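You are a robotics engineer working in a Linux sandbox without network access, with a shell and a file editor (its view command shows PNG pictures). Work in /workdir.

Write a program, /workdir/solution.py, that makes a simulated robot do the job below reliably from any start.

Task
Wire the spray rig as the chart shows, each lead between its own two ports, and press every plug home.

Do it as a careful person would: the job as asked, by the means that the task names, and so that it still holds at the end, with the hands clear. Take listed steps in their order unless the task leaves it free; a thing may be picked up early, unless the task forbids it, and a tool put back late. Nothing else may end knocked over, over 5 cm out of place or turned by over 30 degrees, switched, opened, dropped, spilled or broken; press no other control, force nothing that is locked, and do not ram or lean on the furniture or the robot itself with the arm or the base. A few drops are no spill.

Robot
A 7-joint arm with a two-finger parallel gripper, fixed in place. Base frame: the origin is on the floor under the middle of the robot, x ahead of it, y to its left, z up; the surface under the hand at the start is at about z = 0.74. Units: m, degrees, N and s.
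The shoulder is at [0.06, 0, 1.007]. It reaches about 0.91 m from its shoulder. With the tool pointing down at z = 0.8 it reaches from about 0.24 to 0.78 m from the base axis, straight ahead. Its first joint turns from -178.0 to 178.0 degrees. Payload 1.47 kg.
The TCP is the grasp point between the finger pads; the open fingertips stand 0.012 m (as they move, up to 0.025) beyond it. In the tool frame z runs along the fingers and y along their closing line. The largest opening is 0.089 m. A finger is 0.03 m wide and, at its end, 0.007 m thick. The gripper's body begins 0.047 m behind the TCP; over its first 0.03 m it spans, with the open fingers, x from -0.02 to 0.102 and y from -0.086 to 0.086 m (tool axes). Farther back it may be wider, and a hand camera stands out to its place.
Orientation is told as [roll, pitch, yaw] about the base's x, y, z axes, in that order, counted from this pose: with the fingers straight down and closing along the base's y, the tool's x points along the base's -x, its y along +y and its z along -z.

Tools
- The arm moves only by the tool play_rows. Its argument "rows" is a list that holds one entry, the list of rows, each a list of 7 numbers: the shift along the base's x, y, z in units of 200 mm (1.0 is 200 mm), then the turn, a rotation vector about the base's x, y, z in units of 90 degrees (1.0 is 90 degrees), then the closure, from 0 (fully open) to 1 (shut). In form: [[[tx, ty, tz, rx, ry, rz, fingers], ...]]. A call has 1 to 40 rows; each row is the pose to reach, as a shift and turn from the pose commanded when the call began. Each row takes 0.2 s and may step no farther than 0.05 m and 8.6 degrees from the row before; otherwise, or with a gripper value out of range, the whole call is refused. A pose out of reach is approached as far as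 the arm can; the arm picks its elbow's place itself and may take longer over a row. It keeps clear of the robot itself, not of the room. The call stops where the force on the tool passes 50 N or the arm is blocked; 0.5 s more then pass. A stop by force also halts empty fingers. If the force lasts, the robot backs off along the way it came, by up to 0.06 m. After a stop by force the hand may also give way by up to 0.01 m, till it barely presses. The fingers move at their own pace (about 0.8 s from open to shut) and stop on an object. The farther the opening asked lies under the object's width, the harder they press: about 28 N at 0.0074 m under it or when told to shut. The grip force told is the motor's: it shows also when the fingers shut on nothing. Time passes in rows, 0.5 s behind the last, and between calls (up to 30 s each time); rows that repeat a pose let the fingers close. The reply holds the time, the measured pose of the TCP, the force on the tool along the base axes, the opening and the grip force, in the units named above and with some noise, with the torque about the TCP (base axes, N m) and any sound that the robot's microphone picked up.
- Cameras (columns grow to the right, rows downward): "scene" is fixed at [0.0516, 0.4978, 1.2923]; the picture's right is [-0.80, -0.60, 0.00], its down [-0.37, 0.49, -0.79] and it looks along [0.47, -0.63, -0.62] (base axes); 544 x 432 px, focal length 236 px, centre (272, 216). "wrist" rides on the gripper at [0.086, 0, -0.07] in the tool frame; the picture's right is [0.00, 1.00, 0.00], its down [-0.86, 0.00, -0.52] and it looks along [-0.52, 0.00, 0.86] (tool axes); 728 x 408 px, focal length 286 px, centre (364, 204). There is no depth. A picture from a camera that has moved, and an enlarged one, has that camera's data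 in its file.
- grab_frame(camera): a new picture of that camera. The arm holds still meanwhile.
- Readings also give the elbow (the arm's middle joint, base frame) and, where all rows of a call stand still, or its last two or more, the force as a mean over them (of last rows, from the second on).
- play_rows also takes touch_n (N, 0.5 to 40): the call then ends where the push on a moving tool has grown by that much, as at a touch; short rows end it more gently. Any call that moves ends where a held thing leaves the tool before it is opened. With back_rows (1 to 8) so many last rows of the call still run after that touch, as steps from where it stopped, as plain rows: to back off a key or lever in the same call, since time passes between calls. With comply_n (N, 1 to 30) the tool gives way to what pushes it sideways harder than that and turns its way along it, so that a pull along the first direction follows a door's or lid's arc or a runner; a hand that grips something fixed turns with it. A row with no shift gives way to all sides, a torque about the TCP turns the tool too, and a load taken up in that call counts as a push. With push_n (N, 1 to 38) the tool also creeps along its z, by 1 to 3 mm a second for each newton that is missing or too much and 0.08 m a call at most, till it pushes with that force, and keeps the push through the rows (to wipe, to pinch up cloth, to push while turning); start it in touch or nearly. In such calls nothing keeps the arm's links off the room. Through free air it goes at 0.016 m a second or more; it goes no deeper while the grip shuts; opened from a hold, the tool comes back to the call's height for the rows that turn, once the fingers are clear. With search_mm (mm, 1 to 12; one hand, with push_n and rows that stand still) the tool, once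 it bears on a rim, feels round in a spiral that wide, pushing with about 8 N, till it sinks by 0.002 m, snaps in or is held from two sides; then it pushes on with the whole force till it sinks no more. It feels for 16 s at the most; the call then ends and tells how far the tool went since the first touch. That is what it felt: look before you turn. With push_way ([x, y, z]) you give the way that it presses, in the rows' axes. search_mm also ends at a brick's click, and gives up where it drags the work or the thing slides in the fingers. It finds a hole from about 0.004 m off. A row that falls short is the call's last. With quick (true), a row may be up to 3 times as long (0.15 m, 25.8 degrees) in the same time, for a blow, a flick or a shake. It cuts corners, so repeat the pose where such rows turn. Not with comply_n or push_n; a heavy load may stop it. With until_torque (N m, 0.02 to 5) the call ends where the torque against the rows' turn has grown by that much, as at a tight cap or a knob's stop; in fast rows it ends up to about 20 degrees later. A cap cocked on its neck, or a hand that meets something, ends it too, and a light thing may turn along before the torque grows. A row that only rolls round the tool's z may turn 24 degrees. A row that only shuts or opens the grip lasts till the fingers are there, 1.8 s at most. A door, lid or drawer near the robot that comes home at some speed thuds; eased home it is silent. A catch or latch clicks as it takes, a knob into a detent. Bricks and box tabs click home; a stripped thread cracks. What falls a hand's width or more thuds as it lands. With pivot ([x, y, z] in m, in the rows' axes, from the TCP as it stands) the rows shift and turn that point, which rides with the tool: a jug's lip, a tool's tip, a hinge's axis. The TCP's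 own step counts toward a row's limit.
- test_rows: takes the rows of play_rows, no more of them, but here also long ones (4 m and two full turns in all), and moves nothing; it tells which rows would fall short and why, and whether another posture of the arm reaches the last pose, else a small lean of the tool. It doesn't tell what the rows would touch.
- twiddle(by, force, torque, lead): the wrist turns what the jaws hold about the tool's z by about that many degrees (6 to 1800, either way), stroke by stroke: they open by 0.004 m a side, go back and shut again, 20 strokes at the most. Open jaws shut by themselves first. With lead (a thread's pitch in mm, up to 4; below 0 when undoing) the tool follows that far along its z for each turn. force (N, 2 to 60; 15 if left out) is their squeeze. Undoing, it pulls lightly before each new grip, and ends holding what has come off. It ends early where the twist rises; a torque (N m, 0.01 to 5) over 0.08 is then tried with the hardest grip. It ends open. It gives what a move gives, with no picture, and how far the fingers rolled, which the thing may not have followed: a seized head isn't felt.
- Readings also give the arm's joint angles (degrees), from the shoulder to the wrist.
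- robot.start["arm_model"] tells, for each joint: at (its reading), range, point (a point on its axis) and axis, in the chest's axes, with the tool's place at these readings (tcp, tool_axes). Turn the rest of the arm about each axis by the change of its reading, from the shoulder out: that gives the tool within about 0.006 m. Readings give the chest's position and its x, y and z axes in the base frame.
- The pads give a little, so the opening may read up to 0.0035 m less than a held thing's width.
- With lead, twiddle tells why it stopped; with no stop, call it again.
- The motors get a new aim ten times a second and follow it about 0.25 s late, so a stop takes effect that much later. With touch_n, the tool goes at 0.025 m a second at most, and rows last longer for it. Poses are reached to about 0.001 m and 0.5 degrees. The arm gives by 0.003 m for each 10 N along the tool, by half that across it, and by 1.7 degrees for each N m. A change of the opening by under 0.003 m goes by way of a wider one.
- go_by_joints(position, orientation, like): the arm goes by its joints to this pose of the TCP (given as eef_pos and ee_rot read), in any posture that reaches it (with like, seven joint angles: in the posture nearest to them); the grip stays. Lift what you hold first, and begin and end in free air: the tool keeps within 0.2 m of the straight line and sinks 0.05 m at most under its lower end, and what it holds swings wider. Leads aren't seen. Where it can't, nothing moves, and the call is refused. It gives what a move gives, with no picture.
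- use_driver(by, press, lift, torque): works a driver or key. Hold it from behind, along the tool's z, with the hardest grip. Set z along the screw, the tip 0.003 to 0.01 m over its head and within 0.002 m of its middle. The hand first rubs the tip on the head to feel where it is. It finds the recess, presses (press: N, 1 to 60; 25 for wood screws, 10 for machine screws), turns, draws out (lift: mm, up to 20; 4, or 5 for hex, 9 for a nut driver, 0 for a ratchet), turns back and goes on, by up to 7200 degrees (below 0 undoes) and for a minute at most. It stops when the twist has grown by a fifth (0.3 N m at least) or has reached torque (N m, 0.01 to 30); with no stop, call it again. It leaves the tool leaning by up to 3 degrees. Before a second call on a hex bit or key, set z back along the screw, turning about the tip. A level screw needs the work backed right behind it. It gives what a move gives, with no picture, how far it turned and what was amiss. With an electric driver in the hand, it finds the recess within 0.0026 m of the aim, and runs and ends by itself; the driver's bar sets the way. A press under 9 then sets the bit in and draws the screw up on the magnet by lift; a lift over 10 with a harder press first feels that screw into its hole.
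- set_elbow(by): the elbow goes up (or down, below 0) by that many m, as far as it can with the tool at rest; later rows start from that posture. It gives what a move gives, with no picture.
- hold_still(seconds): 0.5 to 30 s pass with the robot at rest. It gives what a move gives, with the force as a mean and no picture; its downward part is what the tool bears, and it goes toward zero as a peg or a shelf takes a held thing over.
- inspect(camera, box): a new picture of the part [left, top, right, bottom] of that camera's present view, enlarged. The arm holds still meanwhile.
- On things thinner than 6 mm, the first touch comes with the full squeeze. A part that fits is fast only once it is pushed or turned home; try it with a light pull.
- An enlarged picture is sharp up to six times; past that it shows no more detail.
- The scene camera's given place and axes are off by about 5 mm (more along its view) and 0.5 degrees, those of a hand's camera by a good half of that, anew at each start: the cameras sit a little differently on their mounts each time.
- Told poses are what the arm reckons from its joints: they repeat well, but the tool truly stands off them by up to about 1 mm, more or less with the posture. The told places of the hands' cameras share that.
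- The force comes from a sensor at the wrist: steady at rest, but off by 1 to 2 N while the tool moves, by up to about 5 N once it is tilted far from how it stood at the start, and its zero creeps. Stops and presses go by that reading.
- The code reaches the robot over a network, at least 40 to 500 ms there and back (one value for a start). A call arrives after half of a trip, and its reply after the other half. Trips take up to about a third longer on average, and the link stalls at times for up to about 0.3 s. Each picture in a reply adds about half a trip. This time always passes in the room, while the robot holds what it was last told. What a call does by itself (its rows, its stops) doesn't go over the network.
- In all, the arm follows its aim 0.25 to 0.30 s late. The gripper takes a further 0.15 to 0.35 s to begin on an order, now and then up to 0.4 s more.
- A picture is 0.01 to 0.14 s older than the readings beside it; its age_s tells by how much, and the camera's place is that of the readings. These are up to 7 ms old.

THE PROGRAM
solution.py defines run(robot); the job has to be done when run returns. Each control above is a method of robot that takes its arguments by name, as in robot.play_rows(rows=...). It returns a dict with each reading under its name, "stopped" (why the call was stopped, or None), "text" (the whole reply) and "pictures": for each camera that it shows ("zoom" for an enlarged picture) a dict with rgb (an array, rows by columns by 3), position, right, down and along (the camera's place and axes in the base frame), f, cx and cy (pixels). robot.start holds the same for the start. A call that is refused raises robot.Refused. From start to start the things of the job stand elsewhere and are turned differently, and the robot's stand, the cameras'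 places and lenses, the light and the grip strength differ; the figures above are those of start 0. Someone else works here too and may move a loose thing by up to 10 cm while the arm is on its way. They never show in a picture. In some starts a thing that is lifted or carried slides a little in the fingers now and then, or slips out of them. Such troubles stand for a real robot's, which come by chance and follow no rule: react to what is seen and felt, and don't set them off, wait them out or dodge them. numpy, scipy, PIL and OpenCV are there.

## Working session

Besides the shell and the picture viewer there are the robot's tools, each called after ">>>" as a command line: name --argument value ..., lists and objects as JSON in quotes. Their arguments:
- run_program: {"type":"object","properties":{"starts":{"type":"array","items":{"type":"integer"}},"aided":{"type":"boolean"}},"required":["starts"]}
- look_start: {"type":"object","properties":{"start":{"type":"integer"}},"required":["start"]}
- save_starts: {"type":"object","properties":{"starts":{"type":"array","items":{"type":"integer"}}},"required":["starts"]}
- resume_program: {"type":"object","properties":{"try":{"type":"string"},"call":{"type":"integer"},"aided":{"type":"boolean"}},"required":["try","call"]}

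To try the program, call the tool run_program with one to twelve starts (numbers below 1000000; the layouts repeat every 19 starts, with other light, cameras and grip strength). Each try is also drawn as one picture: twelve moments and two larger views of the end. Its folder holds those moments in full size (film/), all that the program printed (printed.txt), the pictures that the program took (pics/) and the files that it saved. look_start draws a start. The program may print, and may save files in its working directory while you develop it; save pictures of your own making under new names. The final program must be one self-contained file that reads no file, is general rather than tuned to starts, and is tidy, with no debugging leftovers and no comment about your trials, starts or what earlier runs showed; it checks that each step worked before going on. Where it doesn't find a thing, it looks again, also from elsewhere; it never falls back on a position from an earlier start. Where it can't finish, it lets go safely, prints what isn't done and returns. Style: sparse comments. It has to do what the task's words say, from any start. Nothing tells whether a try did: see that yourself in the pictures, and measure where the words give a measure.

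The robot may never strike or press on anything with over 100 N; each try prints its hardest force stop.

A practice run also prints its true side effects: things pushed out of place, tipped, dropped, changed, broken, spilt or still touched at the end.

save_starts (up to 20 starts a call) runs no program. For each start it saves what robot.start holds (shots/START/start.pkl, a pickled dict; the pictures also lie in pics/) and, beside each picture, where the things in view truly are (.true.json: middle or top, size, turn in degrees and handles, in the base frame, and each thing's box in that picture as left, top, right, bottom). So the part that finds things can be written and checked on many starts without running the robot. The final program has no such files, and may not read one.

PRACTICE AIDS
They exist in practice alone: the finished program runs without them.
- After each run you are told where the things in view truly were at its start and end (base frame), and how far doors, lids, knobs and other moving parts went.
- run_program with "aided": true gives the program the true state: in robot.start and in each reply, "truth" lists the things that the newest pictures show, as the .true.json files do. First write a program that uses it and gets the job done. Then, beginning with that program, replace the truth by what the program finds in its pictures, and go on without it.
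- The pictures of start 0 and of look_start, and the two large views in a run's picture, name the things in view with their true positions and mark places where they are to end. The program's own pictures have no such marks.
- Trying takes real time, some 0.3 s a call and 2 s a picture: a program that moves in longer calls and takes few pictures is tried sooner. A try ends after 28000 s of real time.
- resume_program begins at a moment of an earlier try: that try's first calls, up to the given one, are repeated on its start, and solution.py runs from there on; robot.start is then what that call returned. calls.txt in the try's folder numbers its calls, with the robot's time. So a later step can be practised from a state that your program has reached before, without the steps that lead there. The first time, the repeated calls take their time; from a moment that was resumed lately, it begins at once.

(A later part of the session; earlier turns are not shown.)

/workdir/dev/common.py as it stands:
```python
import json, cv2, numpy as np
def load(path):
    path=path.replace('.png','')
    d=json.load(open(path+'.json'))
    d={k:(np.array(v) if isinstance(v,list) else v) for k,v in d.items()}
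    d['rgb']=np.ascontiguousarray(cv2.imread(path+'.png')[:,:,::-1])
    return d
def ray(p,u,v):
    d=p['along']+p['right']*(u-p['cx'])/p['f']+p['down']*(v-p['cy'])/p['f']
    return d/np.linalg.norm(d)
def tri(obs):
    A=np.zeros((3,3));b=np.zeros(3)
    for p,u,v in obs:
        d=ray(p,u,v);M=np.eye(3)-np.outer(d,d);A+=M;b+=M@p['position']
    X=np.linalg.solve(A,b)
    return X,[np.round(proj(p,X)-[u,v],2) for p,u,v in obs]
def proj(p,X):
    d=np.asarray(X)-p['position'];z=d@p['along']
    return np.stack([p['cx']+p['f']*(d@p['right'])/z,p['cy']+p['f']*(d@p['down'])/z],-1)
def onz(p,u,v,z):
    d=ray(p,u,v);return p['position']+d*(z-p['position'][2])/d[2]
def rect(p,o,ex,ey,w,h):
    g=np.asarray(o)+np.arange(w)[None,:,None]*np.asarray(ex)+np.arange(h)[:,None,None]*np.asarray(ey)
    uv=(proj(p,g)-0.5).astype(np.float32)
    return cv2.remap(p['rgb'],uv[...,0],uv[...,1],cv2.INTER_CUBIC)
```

>>> run_program --starts '[1,2,4,7,8,10,11,12,15,17]' --aided true

```text
start 1: the program ran to its end; ended at 33 s after 19 calls; force stops 0; side effects: none; picture: runs/005_start1/film.png
truly, at the start (base frame, m): red lead middle [0.54, 0.214, 0.744]; red plug middle [0.576, 0.079, 0.747], turned 59.0 degrees; red plug middle [0.622, 0.093, 0.747], turned 92.0 degrees; blue lead middle [0.408, -0.232, 0.743]; blue plug middle [0.432, -0.091, 0.747], turned 171.0 degrees; blue plug middle [0.478, -0.107, 0.747], turned 168.0 degrees; yellow lead middle [0.456, 0.253, 0.744]; yellow plug middle [0.435, 0.107, 0.747], turned 164.0 degrees; yellow plug middle [0.483, 0.118, 0.747], turned -138.0 degrees; green lead middle [0.617, -0.256, 0.743]; green plug middle [0.619, -0.114, 0.747], turned -54.0 degrees; green plug middle [0.666, -0.122, 0.747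], turned -32.0 degrees
truly, at the end (base frame, m): red lead middle [0.54, 0.214, 0.744]; red plug middle [0.576, 0.079, 0.747], turned 59.0 degrees; red plug middle [0.622, 0.093, 0.747], turned 92.0 degrees; blue lead middle [0.408, -0.232, 0.743]; blue plug middle [0.432, -0.091, 0.747], turned 171.0 degrees; blue plug middle [0.478, -0.107, 0.747], turned 168.0 degrees; yellow lead middle [0.456, 0.253, 0.744]; yellow plug middle [0.435, 0.107, 0.747], turned 164.0 degrees; yellow plug middle [0.483, 0.118, 0.747], turned -138.0 degrees; green lead middle [0.617, -0.256, 0.743]; green plug middle [0.619, -0.114, 0.747], turned -54.0 degrees; green plug middle [0.666, -0.122, 0.747], turned -32.0 degrees
 2.7 [0.449, -0.1002, 1.0502] [-0.1, -25.2, 0.1] F [-0.2, 0.1, -0.2] M [-0.04, -0.02, 0.02] w 0.0889 0.1 [29, -43, -37, 141, -28, 52, -172] None []
 5.7 [0.4795, -0.13, 0.9699] [0.1, -61.8, 0.1] F [-1.0, 0.4, -0.3] M [-0.06, -0.08, 0.0] w 0.0889 0.0 [0, -9, -42, 162, -55, -41, -162] None []
 10.0 [0.5487, 0.095, 0.8601] [-0.2, -35.1, 0.1] F [-0.5, -0.1, -0.4] M [-0.02, -0.08, 0.03] w 0.0889 0.0 [-102, -10, 116, 149, 2, -7, -164] None []
 13.9 [0.5487, -0.2651, 0.8604] [-29.6, -31.2, 16.5] F [-0.5, 0.2, -0.3] M [-0.08, -0.05, 0.02] w 0.0889 0.1 [-158, -32, 113, 131, -64, -30, -143] None []
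 17.4 [0.5885, -0.0846, 0.85] [-0.1, -25.0, -45.0] F [-0.3, 0.1, 0.0] M [-0.04, -0.03, 0.02] w 0.0889 0.0 [-148, -15, 141, 130, -19, 19, -121] None []
 20.7 [0.5487, -0.085, 0.8997] [-0.1, 0.1, -90.0] F [0.1, 0.1, 0.0] M [-0.01, 0.01, -0.01] w 0.0889 0.1 [-150, -12, 139, 117, 9, 54, -107] None []
 24.8 [0.5321, -0.0839, 0.9843] [-0.4, 0.0, -14.8] F [0.2, 0.2, -0.1] M [-0.01, 0.02, 0.01] w 0.0889 0.0 [-170, -1, 160, 112, 0, 66, -175] None ['out of reach, approached as far as the arm can: row 11 (row 11: joint 1, 7 at its end (1 is at the shoulder); short by 0.008 m and 7.0 degrees)']
 29.2 [0.5788, 0.09, 0.8136] [5.7, -21.3, -105.9] F [0.0, 0.1, 0.3] M [-0.02, 0.01, -0.02] w 0.0889 0.1 [-131, -31, 144, 108, -4, 51, -55] None []
 31.9 [0.4374, 0.1179, 0.8138] [5.8, -21.3, -105.9] F [-0.1, 0.1, 0.3] M [-0.02, -0.01, -0.01] w 0.0889 0.1 [-114, -10, 140, 135, -17, 48, -36] None []

start 2: the program crashed; ended at 5 s after 4 calls; force stops 0; side effects: none; picture: runs/005_start2/film.png
truly, at the start (base frame, m): red lead middle [0.643, 0.118, 0.743]; red plug middle [0.594, -0.016, 0.747], turned -28.0 degrees; red plug middle [0.641, -0.025, 0.747], turned -39.0 degrees; blue lead middle [0.576, -0.262, 0.744]; blue plug middle [0.476, -0.156, 0.747], turned 59.0 degrees; blue plug middle [0.519, -0.134, 0.747], turned 51.0 degrees; yellow lead middle [0.493, 0.232, 0.743]; yellow plug middle [0.55, 0.101, 0.747], turned 7.0 degrees; yellow plug middle [0.59, 0.127, 0.747], turned 52.0 degrees; green lead middle [0.618, -0.266, 0.745]; green plug middle [0.587, -0.123, 0.747], turned -80.0 degrees; green plug middle [0.638, -0.132, 0.747], turned -59.0 degrees
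truly, at the end (base frame, m): red lead middle [0.643, 0.118, 0.743]; red plug middle [0.641, -0.025, 0.747], turned -39.0 degrees; blue lead middle [0.576, -0.262, 0.744]; yellow lead middle [0.493, 0.232, 0.743]; yellow plug middle [0.55, 0.101, 0.747], turned 7.0 degrees; yellow plug middle [0.59, 0.127, 0.747], turned 52.0 degrees; green lead middle [0.618, -0.266, 0.745]
 1.9 [0.4497, -0.0999, 1.0495] [0.2, -24.8, -0.3] F [0.2, 0.2, 0.1] M [-0.02, 0.03, 0.0] w 0.0888 0.0 [-27, -33, 8, 141, 17, 49, 152] None []
 4.3 [0.4798, -0.1298, 0.9695] [-0.3, -61.8, 0.4] F [0.1, 0.1, 0.9] M [0.0, 0.12, -0.02] w 0.0888 0.0 [50, -51, -62, 166, 38, -31, 105] None []
Traceback (most recent call last):
  File "solution.py", line 40, in run
    c=[t for t in r['truth'] if 'chart' in t['name']][0]['centre']
      ~~~~~~~~~~~~~~~~~~~~~~~~~~~~~~~~~~~~~~~~~~~~~~~^^^
IndexError: list index out of range

start 4: the program ran to its end; ended at 23 s after 19 calls; force stops 0; side effects: none; picture: runs/005_start4/film.png
truly, at the start (base frame, m): red lead middle [0.552, 0.073, 0.743]; red plug middle [0.547, -0.07, 0.747], turned -90.0 degrees; red plug middle [0.594, -0.06, 0.747], turned -95.0 degrees; blue lead middle [0.434, -0.23, 0.743]; blue plug middle [0.4, -0.092, 0.747], turned -166.0 degrees; blue plug middle [0.448, -0.088, 0.747], turned -169.0 degrees; yellow lead middle [0.541, 0.199, 0.743]; yellow plug middle [0.488, 0.067, 0.747], turned -38.0 degrees; yellow plug middle [0.535, 0.057, 0.747], turned 114.0 degrees; green lead middle [0.631, -0.313, 0.743]; green plug middle [0.591, -0.183, 0.747], turned 118.0 degrees; green plug middle [0.637, -0.167, 0.747], turned 92.0 degrees; wiring chart middle [0.867, -0.113, 0.918], turned -91.0 degrees
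truly, at the end (base frame, m): red lead middle [0.552, 0.073, 0.743]; red plug middle [0.547, -0.07, 0.747], turned -90.0 degrees; red plug middle [0.594, -0.06, 0.747], turned -95.0 degrees; blue lead middle [0.434, -0.23, 0.743]; blue plug middle [0.4, -0.092, 0.747], turned -166.0 degrees; blue plug middle [0.448, -0.088, 0.747], turned -169.0 degrees; yellow lead middle [0.541, 0.199, 0.743]; yellow plug middle [0.488, 0.067, 0.747], turned -38.0 degrees; yellow plug middle [0.535, 0.057, 0.747], turned 114.0 degrees; green lead middle [0.631, -0.313, 0.743]; green plug middle [0.591, -0.183, 0.747], turned 118.0 degrees; green plug middle [0.637, -0.167, 0.747], turned 92.0 degrees; wiring chart middle [0.867, -0.113, 0.918], turned -91.0 degrees
 1.6 [0.4495, -0.0995, 1.0504] [0.2, -25.2, 0.1] F [-0.1, 1.7, 0.4] M [-0.23, 0.01, -0.11] w 0.0887 0.0 [36, -47, -42, 140, -35, 55, -167] None []
 3.6 [0.4798, -0.1299, 0.97] [0.3, -61.9, -0.3] F [-0.7, 2.8, 1.7] M [-0.2, 0.16, -0.38] w 0.0887 0.0 [-9, -8, -33, 162, -55, -42, -160] None []
 7.7 [0.5486, 0.0509, 0.8603] [0.1, -35.2, -0.1] F [-0.3, 2.2, 0.6] M [-0.28, 0.0, -0.19] w 0.0887 0.1 [-108, -34, 96, 135, -85, -33, -81] None []
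 10.5 [0.548, -0.3091, 0.8599] [-29.6, -31.3, 16.6] F [-0.6, 2.3, 0.9] M [-0.21, 0.01, -0.17] w 0.0887 0.1 [-161, -50, 104, 122, -69, -47, -129] None []
 12.8 [0.5876, -0.1291, 0.8496] [0.0, -25.1, -44.8] F [-0.5, 1.6, 0.1] M [-0.22, -0.06, -0.05] w 0.0887 0.1 [-140, -64, 95, 99, -108, -56, -13] None []
 15.0 [0.5477, -0.1287, 0.9004] [0.1, 0.1, -90.1] F [-0.1, 0.2, -0.5] M [-0.03, -0.01, 0.0] w 0.0887 0.1 [-160, -65, 98, 75, -115, -88, 36] None []
 18.3 [0.5285, -0.1288, 1.0] [0.1, 0.1, 0.0] F [-0.4, 0.4, -0.6] M [-0.06, -0.06, -0.01] w 0.0887 0.1 [-164, -50, 107, 66, -132, -92, -45] None []
 21.5 [0.5466, -0.0601, 0.8298] [0.2, -22.2, -89.9] F [-0.2, 0.7, -0.3] M [-0.12, -0.02, 0.01] w 0.0887 0.1 [-135, -78, 91, 87, -118, -74, 49] None []
 23.2 [0.4876, 0.0771, 0.8299] [0.2, -22.2, -90.0] F [-0.3, 0.4, -0.3] M [-0.08, -0.05, 0.02] w 0.0887 0.1 [-112, -80, 88, 97, -119, -78, 61] None []

start 7: the program ran to its end; ended at 23 s after 19 calls; force stops 0; side effects: none; picture: runs/005_start7/film.png
truly, at the start (base frame, m): red lead middle [0.625, 0.125, 0.744]; red plug middle [0.635, 0.013, 0.751], turned -8.0 degrees; red plug middle [0.7, 0.021, 0.753], turned -163.0 degrees; blue lead middle [0.521, -0.337, 0.743]; blue plug middle [0.471, -0.203, 0.747], turned 146.0 degrees; blue plug middle [0.518, -0.196, 0.747], turned 128.0 degrees; yellow lead middle [0.604, 0.017, 0.743]; yellow plug middle [0.56, -0.111, 0.747], turned 44.0 degrees; yellow plug middle [0.605, -0.129, 0.747], turned 32.0 degrees; green lead middle [0.582, -0.338, 0.744]; green plug middle [0.616, -0.198, 0.747], turned 73.0 degrees; green plug middle [0.657, -0.219, 0.747], turned -158.0 degrees
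truly, at the end (base frame, m): red lead middle [0.625, 0.125, 0.744]; red plug middle [0.635, 0.013, 0.751], turned -8.0 degrees; blue lead middle [0.521, -0.337, 0.743]; blue plug middle [0.471, -0.203, 0.747], turned 146.0 degrees; blue plug middle [0.518, -0.196, 0.747], turned 128.0 degrees; yellow lead middle [0.604, 0.017, 0.743]; yellow plug middle [0.56, -0.111, 0.747], turned 44.0 degrees; yellow plug middle [0.605, -0.129, 0.747], turned 32.0 degrees; green lead middle [0.582, -0.338, 0.744]; green plug middle [0.616, -0.198, 0.747], turned 73.0 degrees; green plug middle [0.657, -0.219, 0.747], turned -158.0 degrees; wiring chart middle [0.869, -0.155, 0.918], turned -91.0 degrees
 2.4 [0.4502, -0.1002, 1.0502] [0.0, -24.8, -0.2] F [-0.1, 0.7, 0.3] M [-0.08, 0.01, -0.03] w 0.0889 0.1 [-37, -34, 16, 140, 23, 50, 146] None []
 4.6 [0.4799, -0.1296, 0.97] [0.0, -61.8, -0.1] F [1.2, 2.2, 0.4] M [-0.14, 0.13, -0.26] w 0.0889 0.1 [-1, -24, -15, 152, 128, 13, 37] None []
 6.6 [0.5502, 0.0096, 0.8597] [0.3, -35.1, -0.3] F [0.2, 0.9, 0.3] M [-0.12, 0.04, -0.06] w 0.0889 0.1 [-2, 10, 11, 125, 144, -11, 41] None []
 9.6 [0.5499, -0.3512, 0.8599] [-29.7, -31.2, 16.6] F [1.9, 1.0, -1.0] M [-0.15, 0.12, -0.16] w 0.0889 0.0 [-38, 24, 11, 111, 116, -6, 23] None []
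 12.2 [0.5893, -0.1707, 0.85] [0.0, -25.0, 44.7] F [-1.1, 1.0, 1.1] M [-0.19, -0.1, -0.08] w 0.0889 0.0 [-25, 20, 1, 114, 35, 41, 84] None []
 14.4 [0.55, -0.1707, 0.8999] [-0.1, 0.2, 90.1] F [0.0, 0.0, 0.1] M [0.0, -0.01, 0.01] w 0.0889 0.0 [-18, 13, -1, 112, 0, 54, 70] None []
 17.7 [0.5301, -0.171, 1.0003] [0.2, 0.0, -0.2] F [0.1, 0.0, 0.1] M [-0.01, 0.01, 0.01] w 0.0889 0.1 [-12, 4, -8, 105, 1, 69, 159] None []
 21.0 [0.4714, -0.2131, 0.8299] [-0.1, -22.1, 90.1] F [-1.2, 0.3, 1.0] M [-0.11, -0.16, -0.05] w 0.0889 0.1 [-30, 18, -4, 116, 22, 60, 40] None []
 22.7 [0.616, -0.2077, 0.8297] [0.0, -22.1, 90.1] F [-1.0, 0.2, 1.2] M [-0.09, -0.14, -0.04] w 0.0889 0.0 [-25, 40, -2, 82, 22, 69, 51] None []

start 8: the program ran to its end; ended at 23 s after 19 calls; force stops 0; side effects: none; picture: runs/005_start8/film.png
truly, at the start (base frame, m): red lead middle [0.571, 0.025, 0.743]; red plug middle [0.51, -0.106, 0.747], turned 63.0 degrees; red plug middle [0.557, -0.113, 0.747], turned 74.0 degrees; blue lead middle [0.492, -0.433, 0.744]; blue plug middle [0.463, -0.293, 0.747], turned -96.0 degrees; blue plug middle [0.511, -0.293, 0.747], turned -109.0 degrees; yellow lead middle [0.447, 0.118, 0.743]; yellow plug middle [0.488, -0.019, 0.747], turned 0.0 degrees; yellow plug middle [0.531, 0.003, 0.747], turned -179.0 degrees; green lead middle [0.556, -0.401, 0.744]; green plug middle [0.554, -0.268, 0.747], turned -40.0 degrees; green plug middle [0.601, -0.258, 0.747], turned 86.0 degrees
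truly, at the end (base frame, m): red lead middle [0.571, 0.025, 0.743]; red plug middle [0.51, -0.106, 0.747], turned 63.0 degrees; red plug middle [0.557, -0.113, 0.747], turned 74.0 degrees; blue lead middle [0.492, -0.433, 0.744]; blue plug middle [0.463, -0.293, 0.747], turned -96.0 degrees; blue plug middle [0.511, -0.293, 0.747], turned -109.0 degrees; yellow lead middle [0.447, 0.118, 0.743]; yellow plug middle [0.488, -0.019, 0.747], turned 0.0 degrees; yellow plug middle [0.531, 0.003, 0.747], turned -179.0 degrees; green lead middle [0.556, -0.401, 0.744]; green plug middle [0.554, -0.268, 0.747], turned -40.0 degrees; green plug middle [0.601, -0.258, 0.747], turned 86.0 degrees; wiring chart middle [0.876, -0.015, 0.918], turned -89.0 degrees
 2.0 [0.4494, -0.1004, 1.0499] [0.1, -24.7, 0.2] F [0.0, 0.1, -0.1] M [-0.01, 0.0, 0.0] w 0.0888 0.0 [55, -63, -49, 137, -53, 71, -154] None []
 4.0 [0.4791, -0.1297, 0.9702] [-0.3, -62.1, 0.1] F [0.0, 0.1, -0.7] M [-0.01, -0.1, -0.01] w 0.0888 0.0 [44, -81, -82, 157, -120, 31, -133] None []
 6.8 [0.5569, 0.1497, 0.86] [-0.1, -34.9, 0.0] F [0.1, 0.3, -0.7] M [-0.04, -0.06, -0.02] w 0.0888 0.0 [116, -67, -87, 136, -108, 67, -97] None []
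 9.8 [0.5567, -0.2111, 0.8601] [-29.8, -31.3, 16.6] F [-0.2, 0.4, 0.1] M [-0.03, -0.01, -0.03] w 0.0888 0.1 [74, -64, -92, 136, -118, 54, -138] None []
 12.2 [0.5967, -0.0306, 0.8505] [-0.1, -24.8, -45.1] F [0.3, -0.1, 0.0] M [0.02, 0.03, -0.01] w 0.0888 0.1 [110, -66, -89, 121, -94, 81, -80] None []
 14.6 [0.5567, -0.0309, 0.9002] [-0.2, -0.2, -90.2] F [0.0, 0.0, -0.1] M [0.0, 0.01, -0.01] w 0.0888 0.1 [107, -68, -82, 111, -67, 89, -50] None []
 18.0 [0.5368, -0.031, 1.0] [-0.1, -0.1, 0.0] F [0.2, 0.1, -0.2] M [-0.01, 0.02, 0.0] w 0.0888 0.3 [109, -72, -65, 105, -66, 107, -138] None []
 21.4 [0.5101, -0.0957, 0.83] [0.2, -22.0, -90.0] F [0.1, -0.1, 0.3] M [0.02, 0.01, 0.0] w 0.0888 0.0 [102, -67, -87, 125, -85, 95, -42] None []
 23.0 [0.4877, -0.0085, 0.8302] [0.2, -22.1, -89.9] F [0.4, 0.2, -0.1] M [-0.03, 0.05, -0.03] w 0.0888 0.1 [111, -66, -86, 128, -80, 97, -31] None []

start 10: the program ran to its end; ended at 24 s after 19 calls; force stops 0; side effects: none; picture: runs/005_start10/film.png
truly, at the start (base frame, m): red lead middle [0.594, 0.125, 0.743]; red plug middle [0.595, -0.019, 0.747], turned -8.0 degrees; red plug middle [0.642, -0.01, 0.747], turned -18.0 degrees; blue lead middle [0.422, -0.305, 0.743]; blue plug middle [0.454, -0.164, 0.747], turned -144.0 degrees; blue plug middle [0.482, -0.18, 0.748], turned -107.0 degrees; yellow lead middle [0.477, 0.089, 0.743]; yellow plug middle [0.477, -0.054, 0.747], turned -16.0 degrees; yellow plug middle [0.524, -0.046, 0.747], turned 29.0 degrees; green lead middle [0.519, -0.235, 0.744]; green plug middle [0.579, -0.108, 0.747], turned -43.0 degrees; green plug middle [0.621, -0.131, 0.747], turned -2.0 degrees
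truly, at the end (base frame, m): red lead middle [0.594, 0.125, 0.743]; red plug middle [0.595, -0.019, 0.747], turned -8.0 degrees; red plug middle [0.642, -0.01, 0.747], turned -18.0 degrees; blue lead middle [0.422, -0.305, 0.743]; blue plug middle [0.454, -0.164, 0.747], turned -144.0 degrees; blue plug middle [0.482, -0.18, 0.748], turned -107.0 degrees; yellow lead middle [0.477, 0.089, 0.743]; yellow plug middle [0.477, -0.054, 0.747], turned -16.0 degrees; yellow plug middle [0.524, -0.046, 0.747], turned 29.0 degrees; green lead middle [0.519, -0.235, 0.744]; green plug middle [0.579, -0.108, 0.747], turned -43.0 degrees; green plug middle [0.621, -0.131, 0.747], turned -2.0 degrees; wiring chart middle [0.92, -0.118, 0.918], turned -88.0 degrees
 2.2 [0.4498, -0.1011, 1.0497] [0.3, -24.8, 0.0] F [0.4, -1.3, -0.5] M [0.18, 0.04, 0.06] w 0.0888 0.1 [48, -57, -48, 138, -47, 64, -158] None []
 4.2 [0.4799, -0.13, 0.9698] [0.3, -62.0, 0.0] F [0.3, -3.5, -2.4] M [0.25, -0.26, 0.42] w 0.0888 0.1 [43, -67, -81, 154, -123, 18, -121] None []
 6.8 [0.6011, 0.0461, 0.8597] [0.3, -35.0, -0.2] F [0.2, -1.8, -1.0] M [0.22, -0.04, 0.13] w 0.0888 0.0 [104, -56, -95, 131, -103, 46, -109] None []
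 10.0 [0.6011, -0.3139, 0.8599] [-29.6, -31.5, 16.4] F [0.0, -1.2, -1.5] M [0.05, -0.1, 0.08] w 0.0888 0.1 [83, -56, -107, 116, -109, 36, -148] None []
 12.4 [0.6412, -0.1339, 0.8502] [-0.1, -24.8, -45.0] F [-0.3, -0.5, -1.0] M [0.02, -0.07, 0.02] w 0.0888 0.0 [108, -57, -101, 110, -87, 65, -94] None []
 14.8 [0.6012, -0.1343, 0.8999] [-0.2, 0.1, -90.1] F [-0.2, 0.3, 0.0] M [-0.05, -0.03, -0.01] w 0.0888 0.1 [107, -57, -96, 97, -57, 80, -69] None []
 18.2 [0.5811, -0.1342, 0.9999] [0.2, -0.1, 0.0] F [0.0, 0.1, 0.0] M [-0.03, 0.01, 0.01] w 0.0888 0.1 [105, -60, -79, 91, -60, 98, -157] None []
 21.6 [0.5948, -0.009, 0.8299] [0.1, -22.0, -90.2] F [-0.3, 0.8, -0.7] M [-0.15, -0.04, 0.02] w 0.0888 0.1 [130, -53, -106, 105, -71, 83, -42] None []
 23.3 [0.4765, -0.0438, 0.8301] [0.2, -21.9, -90.2] F [-0.2, 0.5, -0.6] M [-0.12, -0.02, 0.01] w 0.0888 0.1 [103, -45, -91, 132, -70, 77, -38] None []

start 11: the program ran to its end; ended at 27 s after 19 calls; force stops 0; side effects: none; picture: runs/005_start11/film.png
truly, at the start (base frame, m): red lead middle [0.527, -0.124, 0.743]; red plug middle [0.528, -0.27, 0.747], turned 103.0 degrees; red plug middle [0.57, -0.247, 0.747], turned 150.0 degrees; blue lead middle [0.4, -0.504, 0.743]; blue plug middle [0.45, -0.371, 0.747], turned 160.0 degrees; blue plug middle [0.491, -0.395, 0.747], turned 157.0 degrees; yellow lead middle [0.488, 0.011, 0.743]; yellow plug middle [0.427, -0.118, 0.747], turned -42.0 degrees; yellow plug middle [0.474, -0.131, 0.747], turned 52.0 degrees; green lead middle [0.57, -0.451, 0.743]; green plug middle [0.622, -0.319, 0.747], turned -75.0 degrees; green plug middle [0.663, -0.343, 0.747], turned -52.0 degrees
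truly, at the end (base frame, m): red lead middle [0.527, -0.124, 0.743]; red plug middle [0.528, -0.27, 0.747], turned 103.0 degrees; red plug middle [0.57, -0.247, 0.747], turned 150.0 degrees; blue lead middle [0.4, -0.504, 0.743]; blue plug middle [0.45, -0.371, 0.747], turned 160.0 degrees; blue plug middle [0.491, -0.395, 0.747], turned 157.0 degrees; yellow lead middle [0.488, 0.011, 0.743]; yellow plug middle [0.427, -0.118, 0.747], turned -42.0 degrees; yellow plug middle [0.474, -0.131, 0.747], turned 52.0 degrees; green lead middle [0.57, -0.451, 0.743]; green plug middle [0.622, -0.319, 0.747], turned -75.0 degrees; green plug middle [0.663, -0.343, 0.747], turned -52.0 degrees
 1.7 [0.4499, -0.1, 1.0506] [-0.2, -25.0, 0.1] F [0.0, 0.7, 0.3] M [-0.11, 0.03, -0.05] w 0.0888 0.1 [62, -70, -50, 136, -60, 78, -149] None []
 4.2 [0.4798, -0.1295, 0.9695] [-0.2, -61.9, 0.1] F [0.6, 1.3, -0.4] M [-0.1, 0.0, -0.18] w 0.0888 0.2 [45, -94, -84, 158, -119, 41, -142] None []
 6.8 [0.5516, -0.0674, 0.8599] [-0.1, -35.0, 0.2] F [0.1, 0.9, -0.1] M [-0.12, 0.01, -0.08] w 0.0888 0.1 [80, -84, -86, 141, -109, 62, -131] None []
 10.2 [0.5518, -0.4283, 0.86] [-29.7, -31.1, 16.7] F [-0.4, 0.8, -0.8] M [-0.14, -0.11, -0.04] w 0.0888 0.1 [69, -81, -95, 111, -111, 48, -175] None []
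 13.1 [0.5923, -0.248, 0.8506] [-0.1, -25.0, -44.8] F [-0.1, 0.3, -0.7] M [-0.07, -0.05, -0.01] w 0.0888 0.0 [89, -77, -88, 115, -101, 77, -107] None []
 16.0 [0.5518, -0.2476, 0.9001] [-0.2, -0.3, -89.8] F [-0.6, 0.1, 0.0] M [-0.02, -0.09, 0.0] w 0.0888 0.1 [94, -75, -81, 98, -74, 96, -75] None []
 19.8 [0.5321, -0.2483, 1.0] [-0.1, -0.2, -0.2] F [-0.1, 0.5, -0.1] M [-0.08, -0.02, -0.01] w 0.0888 0.1 [95, -74, -67, 92, -72, 110, -165] None []
 23.6 [0.528, -0.2604, 0.8302] [0.2, -22.1, -90.1] F [-0.7, -0.3, -0.8] M [0.0, -0.1, 0.03] w 0.0888 0.0 [91, -76, -87, 115, -97, 96, -63] None []
 26.2 [0.4262, -0.1081, 0.8298] [0.2, -22.1, -90.0] F [-0.7, -0.2, -0.8] M [-0.01, -0.09, 0.03] w 0.0888 0.0 [87, -75, -79, 142, -87, 101, -40] None []

start 12: the program ran to its end; ended at 30 s after 19 calls; force stops 0; side effects: none; picture: runs/005_start12/film.png
truly, at the start (base frame, m): red lead middle [0.518, 0.035, 0.747]; red plug middle [0.575, -0.094, 0.747], turned 148.0 degrees; red plug middle [0.615, -0.067, 0.747], turned -56.0 degrees; blue lead middle [0.369, -0.222, 0.743]; blue plug middle [0.403, -0.083, 0.747], turned 167.0 degrees; blue plug middle [0.447, -0.102, 0.747], turned 164.0 degrees; yellow lead middle [0.532, 0.146, 0.743]; yellow plug middle [0.486, 0.011, 0.747], turned 160.0 degrees; yellow plug middle [0.533, 0.004, 0.747], turned 79.0 degrees; green lead middle [0.577, -0.316, 0.743]; green plug middle [0.518, -0.186, 0.747], turned -29.0 degrees; green plug middle [0.565, -0.174, 0.747], turned -7.0 degrees
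truly, at the end (base frame, m): red lead middle [0.518, 0.035, 0.747]; red plug middle [0.575, -0.094, 0.747], turned 148.0 degrees; red plug middle [0.615, -0.067, 0.747], turned -56.0 degrees; blue lead middle [0.369, -0.222, 0.743]; blue plug middle [0.403, -0.083, 0.747], turned 167.0 degrees; blue plug middle [0.447, -0.102, 0.747], turned 164.0 degrees; yellow lead middle [0.532, 0.146, 0.743]; yellow plug middle [0.486, 0.011, 0.747], turned 160.0 degrees; yellow plug middle [0.533, 0.004, 0.747], turned 79.0 degrees; green lead middle [0.577, -0.316, 0.743]; green plug middle [0.518, -0.186, 0.747], turned -29.0 degrees; green plug middle [0.565, -0.174, 0.747], turned -7.0 degrees; wiring chart middle [0.875, -0.09, 0.918], turned -88.0 degrees
 3.1 [0.4503, -0.0997, 1.05] [0.3, -24.9, 0.1] F [0.1, 0.0, 0.0] M [0.0, 0.01, 0.0] w 0.0888 0.1 [35, -46, -41, 140, -34, 55, -168] None []
 5.9 [0.4798, -0.1302, 0.9701] [0.1, -61.9, 0.0] F [-0.2, 0.0, 0.1] M [-0.03, -0.02, 0.0] w 0.0888 0.0 [-5, -8, -37, 162, -55, -42, -161] None []
 9.8 [0.556, 0.0739, 0.8604] [-0.2, -35.0, -0.2] F [0.0, -0.1, 0.1] M [0.0, 0.01, 0.01] w 0.0888 0.1 [-113, -9, 123, 148, -4, -8, -162] None []
 13.2 [0.5557, -0.286, 0.86] [-29.6, -31.5, 16.5] F [-0.1, -0.1, 0.4] M [0.02, 0.0, 0.04] w 0.0888 0.0 [-163, -35, 116, 127, -67, -32, -140] None []
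 16.2 [0.5962, -0.1054, 0.8494] [0.0, -25.2, -44.9] F [-0.1, -0.2, 0.0] M [0.02, -0.02, 0.02] w 0.0888 0.1 [-138, -64, 97, 96, -111, -55, -7] None []
 19.1 [0.5556, -0.1062, 0.8996] [0.0, 0.0, -90.0] F [-0.3, -0.1, -0.2] M [0.01, -0.03, 0.0] w 0.0888 0.0 [-158, -65, 98, 74, -115, -89, 40] None []
 22.9 [0.5354, -0.106, 1.0002] [-0.1, -0.2, 0.1] F [0.0, 0.0, -0.2] M [0.0, 0.0, 0.0] w 0.0888 0.2 [-161, -51, 106, 66, -131, -92, -42] None []
 26.8 [0.5751, -0.0839, 0.8296] [-0.1, -22.0, -90.1] F [-0.1, 0.1, -0.1] M [-0.01, -0.02, 0.02] w 0.0888 0.1 [-144, -79, 92, 76, -117, -76, 52] None []
 29.0 [0.4859, 0.0216, 0.8302] [-0.1, -22.0, -90.0] F [0.2, 0.0, 0.2] M [0.02, 0.02, -0.01] w 0.0888 0.1 [-116, -76, 89, 103, -120, -73, 53] None []

start 15: the program ran to its end; ended at 23 s after 19 calls; force stops 0; side effects: none; picture: runs/005_start15/film.png
truly, at the start (base frame, m): red lead middle [0.657, 0.009, 0.743]; red plug middle [0.624, -0.11, 0.747], turned 7.0 degrees; red plug middle [0.66, -0.139, 0.747], turned 120.0 degrees; blue lead middle [0.557, -0.329, 0.743]; blue plug middle [0.481, -0.208, 0.747], turned -148.0 degrees; blue plug middle [0.526, -0.189, 0.747], turned -150.0 degrees; yellow lead middle [0.53, 0.05, 0.743]; yellow plug middle [0.509, -0.091, 0.747], turned -25.0 degrees; yellow plug middle [0.557, -0.09, 0.747], turned 20.0 degrees; green lead middle [0.646, -0.447, 0.743]; green plug middle [0.609, -0.32, 0.747], turned -86.0 degrees; green plug middle [0.654, -0.302, 0.747], turned -59.0 degrees
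truly, at the end (base frame, m): red lead middle [0.657, 0.009, 0.743]; red plug middle [0.624, -0.11, 0.747], turned 7.0 degrees; red plug middle [0.66, -0.139, 0.747], turned 120.0 degrees; blue lead middle [0.557, -0.329, 0.743]; blue plug middle [0.481, -0.208, 0.747], turned -148.0 degrees; blue plug middle [0.526, -0.189, 0.747], turned -150.0 degrees; yellow lead middle [0.53, 0.05, 0.743]; yellow plug middle [0.509, -0.091, 0.747], turned -25.0 degrees; yellow plug middle [0.557, -0.09, 0.747], turned 20.0 degrees; green lead middle [0.646, -0.447, 0.743]; green plug middle [0.609, -0.32, 0.747], turned -86.0 degrees; green plug middle [0.654, -0.302, 0.747], turned -59.0 degrees; wiring chart middle [0.87, -0.111, 0.918], turned -90.0 degrees
 2.0 [0.4499, -0.1004, 1.0497] [-0.1, -24.7, -0.1] F [0.3, 0.2, 0.1] M [-0.02, 0.07, -0.04] w 0.089 0.1 [52, -59, -49, 137, -50, 67, -156] None []
 4.0 [0.4798, -0.1301, 0.9692] [0.5, -62.1, -0.4] F [0.4, 0.4, -0.7] M [-0.04, -0.03, -0.13] w 0.089 0.1 [43, -73, -82, 155, -121, 24, -128] None []
 6.4 [0.5503, 0.0533, 0.86] [0.1, -35.2, -0.2] F [0.5, -0.1, 0.2] M [0.02, 0.08, -0.03] w 0.089 0.0 [97, -60, -88, 141, -106, 52, -106] None []
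 9.4 [0.5506, -0.3075, 0.86] [-29.3, -31.2, 16.5] F [0.7, 0.0, -0.1] M [0.06, 0.09, -0.08] w 0.089 0.0 [71, -60, -99, 126, -113, 40, -150] None []
 11.9 [0.5908, -0.1267, 0.8498] [0.2, -24.8, -45.1] F [0.1, -0.1, 0.0] M [0.07, 0.02, -0.02] w 0.089 0.0 [98, -59, -94, 122, -91, 68, -90] None []
 14.3 [0.5509, -0.1271, 0.9003] [0.2, 0.0, -89.9] F [0.1, 0.0, 0.1] M [0.0, 0.02, -0.01] w 0.089 0.1 [96, -59, -87, 110, -60, 81, -65] None []
 17.9 [0.5311, -0.1272, 1.0] [0.0, 0.1, -0.1] F [0.2, 0.3, 0.2] M [-0.04, 0.03, -0.01] w 0.089 0.1 [96, -65, -70, 103, -61, 101, -152] None []
 21.3 [0.6235, -0.1001, 0.8301] [0.1, -22.3, -90.0] F [0.1, -0.1, 0.1] M [0.08, 0.02, -0.01] w 0.089 0.1 [123, -61, -103, 99, -80, 87, -51] None []
 22.9 [0.5083, -0.0811, 0.8299] [0.1, -22.1, -90.1] F [0.0, 0.0, 0.3] M [0.08, 0.01, 0.0] w 0.089 0.0 [104, -55, -92, 126, -77, 84, -42] None []

start 17: the program ran to its end; ended at 36 s after 19 calls; force stops 0; side effects: none; picture: runs/005_start17/film.png
truly, at the start (base frame, m): red lead middle [0.581, 0.094, 0.743]; red plug middle [0.629, -0.041, 0.747], turned 12.0 degrees; red plug middle [0.671, -0.018, 0.747], turned 1.0 degrees; blue lead middle [0.499, -0.246, 0.743]; blue plug middle [0.578, -0.13, 0.747], turned 64.0 degrees; blue plug middle [0.615, -0.16, 0.747], turned 50.0 degrees; yellow lead middle [0.487, 0.054, 0.743]; yellow plug middle [0.462, -0.087, 0.747], turned -27.0 degrees; yellow plug middle [0.51, -0.087, 0.747], turned 19.0 degrees; green lead middle [0.547, -0.405, 0.743]; green plug middle [0.526, -0.264, 0.747], turned -166.0 degrees; green plug middle [0.574, -0.265, 0.747], turned -23.0 degrees
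truly, at the end (base frame, m): red plug middle [0.629, -0.041, 0.747], turned 12.0 degrees; blue lead middle [0.499, -0.246, 0.743]; blue plug middle [0.578, -0.13, 0.747], turned 64.0 degrees; blue plug middle [0.615, -0.16, 0.747], turned 50.0 degrees; yellow lead middle [0.487, 0.054, 0.743]; yellow plug middle [0.462, -0.087, 0.747], turned -27.0 degrees; yellow plug middle [0.51, -0.087, 0.747], turned 19.0 degrees; green lead middle [0.547, -0.405, 0.743]; green plug middle [0.526, -0.264, 0.747], turned -166.0 degrees; green plug middle [0.574, -0.265, 0.747], turned -23.0 degrees; wiring chart middle [0.878, -0.121, 0.918], turned -92.0 degrees
 2.8 [0.4496, -0.1002, 1.0499] [0.0, -24.9, 0.0] F [0.1, 0.2, 0.0] M [-0.03, 0.01, -0.02] w 0.0888 0.0 [29, -43, -38, 140, -29, 52, -172] None []
 5.9 [0.4797, -0.13, 0.9702] [0.3, -61.7, -0.3] F [0.4, -0.1, 0.0] M [0.0, 0.04, 0.0] w 0.0888 0.0 [-2, -8, -39, 162, -55, -41, -161] None []
 11.9 [0.5591, 0.0432, 0.8597] [0.1, -35.1, -0.1] F [0.4, -0.2, -0.2] M [0.02, 0.03, 0.02] w 0.0888 0.1 [-117, -25, 106, 133, -90, -25, -81] None []
 15.9 [0.5586, -0.3174, 0.8597] [-29.4, -31.4, 16.5] F [0.1, 0.5, 0.2] M [-0.04, 0.03, -0.05] w 0.0888 0.0 [-166, -46, 111, 119, -71, -42, -130] None []
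 19.4 [0.5992, -0.1367, 0.8499] [-0.1, -25.1, -45.0] F [-0.1, 0.1, 0.0] M [-0.01, -0.02, -0.01] w 0.0888 0.1 [-143, -64, 97, 94, -110, -56, -11] None []
 22.7 [0.5589, -0.1366, 0.8999] [-0.2, -0.1, -89.9] F [-0.1, 0.1, -0.1] M [-0.01, -0.01, 0.0] w 0.0888 0.1 [-163, -69, 96, 69, -111, -92, 38] None []
 27.0 [0.5389, -0.1368, 1.0003] [0.0, -0.1, -0.1] F [0.0, -0.1, 0.1] M [0.01, 0.01, -0.01] w 0.0888 0.1 [-168, -52, 110, 60, -131, -93, -43] None []
 31.4 [0.6287, -0.0313, 0.8296] [0.2, -22.2, -90.1] F [-0.7, 0.2, 0.5] M [-0.01, -0.09, 0.04] w 0.0888 0.0 [-160, -84, 90, 33, -114, -88, 75] None []
 34.5 [0.4614, -0.0767, 0.8296] [0.2, -22.1, -90.0] F [-0.2, 0.2, 0.3] M [-0.01, -0.02, 0.0] w 0.0888 0.0 [-123, -64, 93, 113, -126, -59, 42] None []
```

```bash
cd /workdir/dev; cat >> common.py <<'E'
import pickle
def survey(s):
    L=pickle.load(open(f'/workdir/runs/005_start{s}/log.pkl','rb'))
    return {k:dict(list(v['pictures'].values())[0],truth=v.get('truth')) for k,v in L.items()}
SS=[1,4,7,8,10,11,12,15,17]
def tile(ims,cols,out):
    h=max(i.shape[0] for i in ims); w=max(i.shape[1] for i in ims); o=[]
    for i in ims:
        if i.ndim==2: i=np.dstack([i]*3)
        c=np.zeros((h,w,3),np.uint8); c[:i.shape[0],:i.shape[1]]=i; o.append(c)
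    while len(o)%cols: o.append(o[0]*0)
    cv2.imwrite(out,np.vstack([np.hstack(o[i:i+cols]) for i in range(0,len(o),cols)])[:,:,::-1])
E
python3 -c "
from common import *
tile([survey(s)[k]['rgb'] for s,k in [(1,'A'),(7,'C'),(8,'D'),(17,'red'),(15,'red'),(12,'yellow')]],2,'a.png')"
```

```text
(no output)
```

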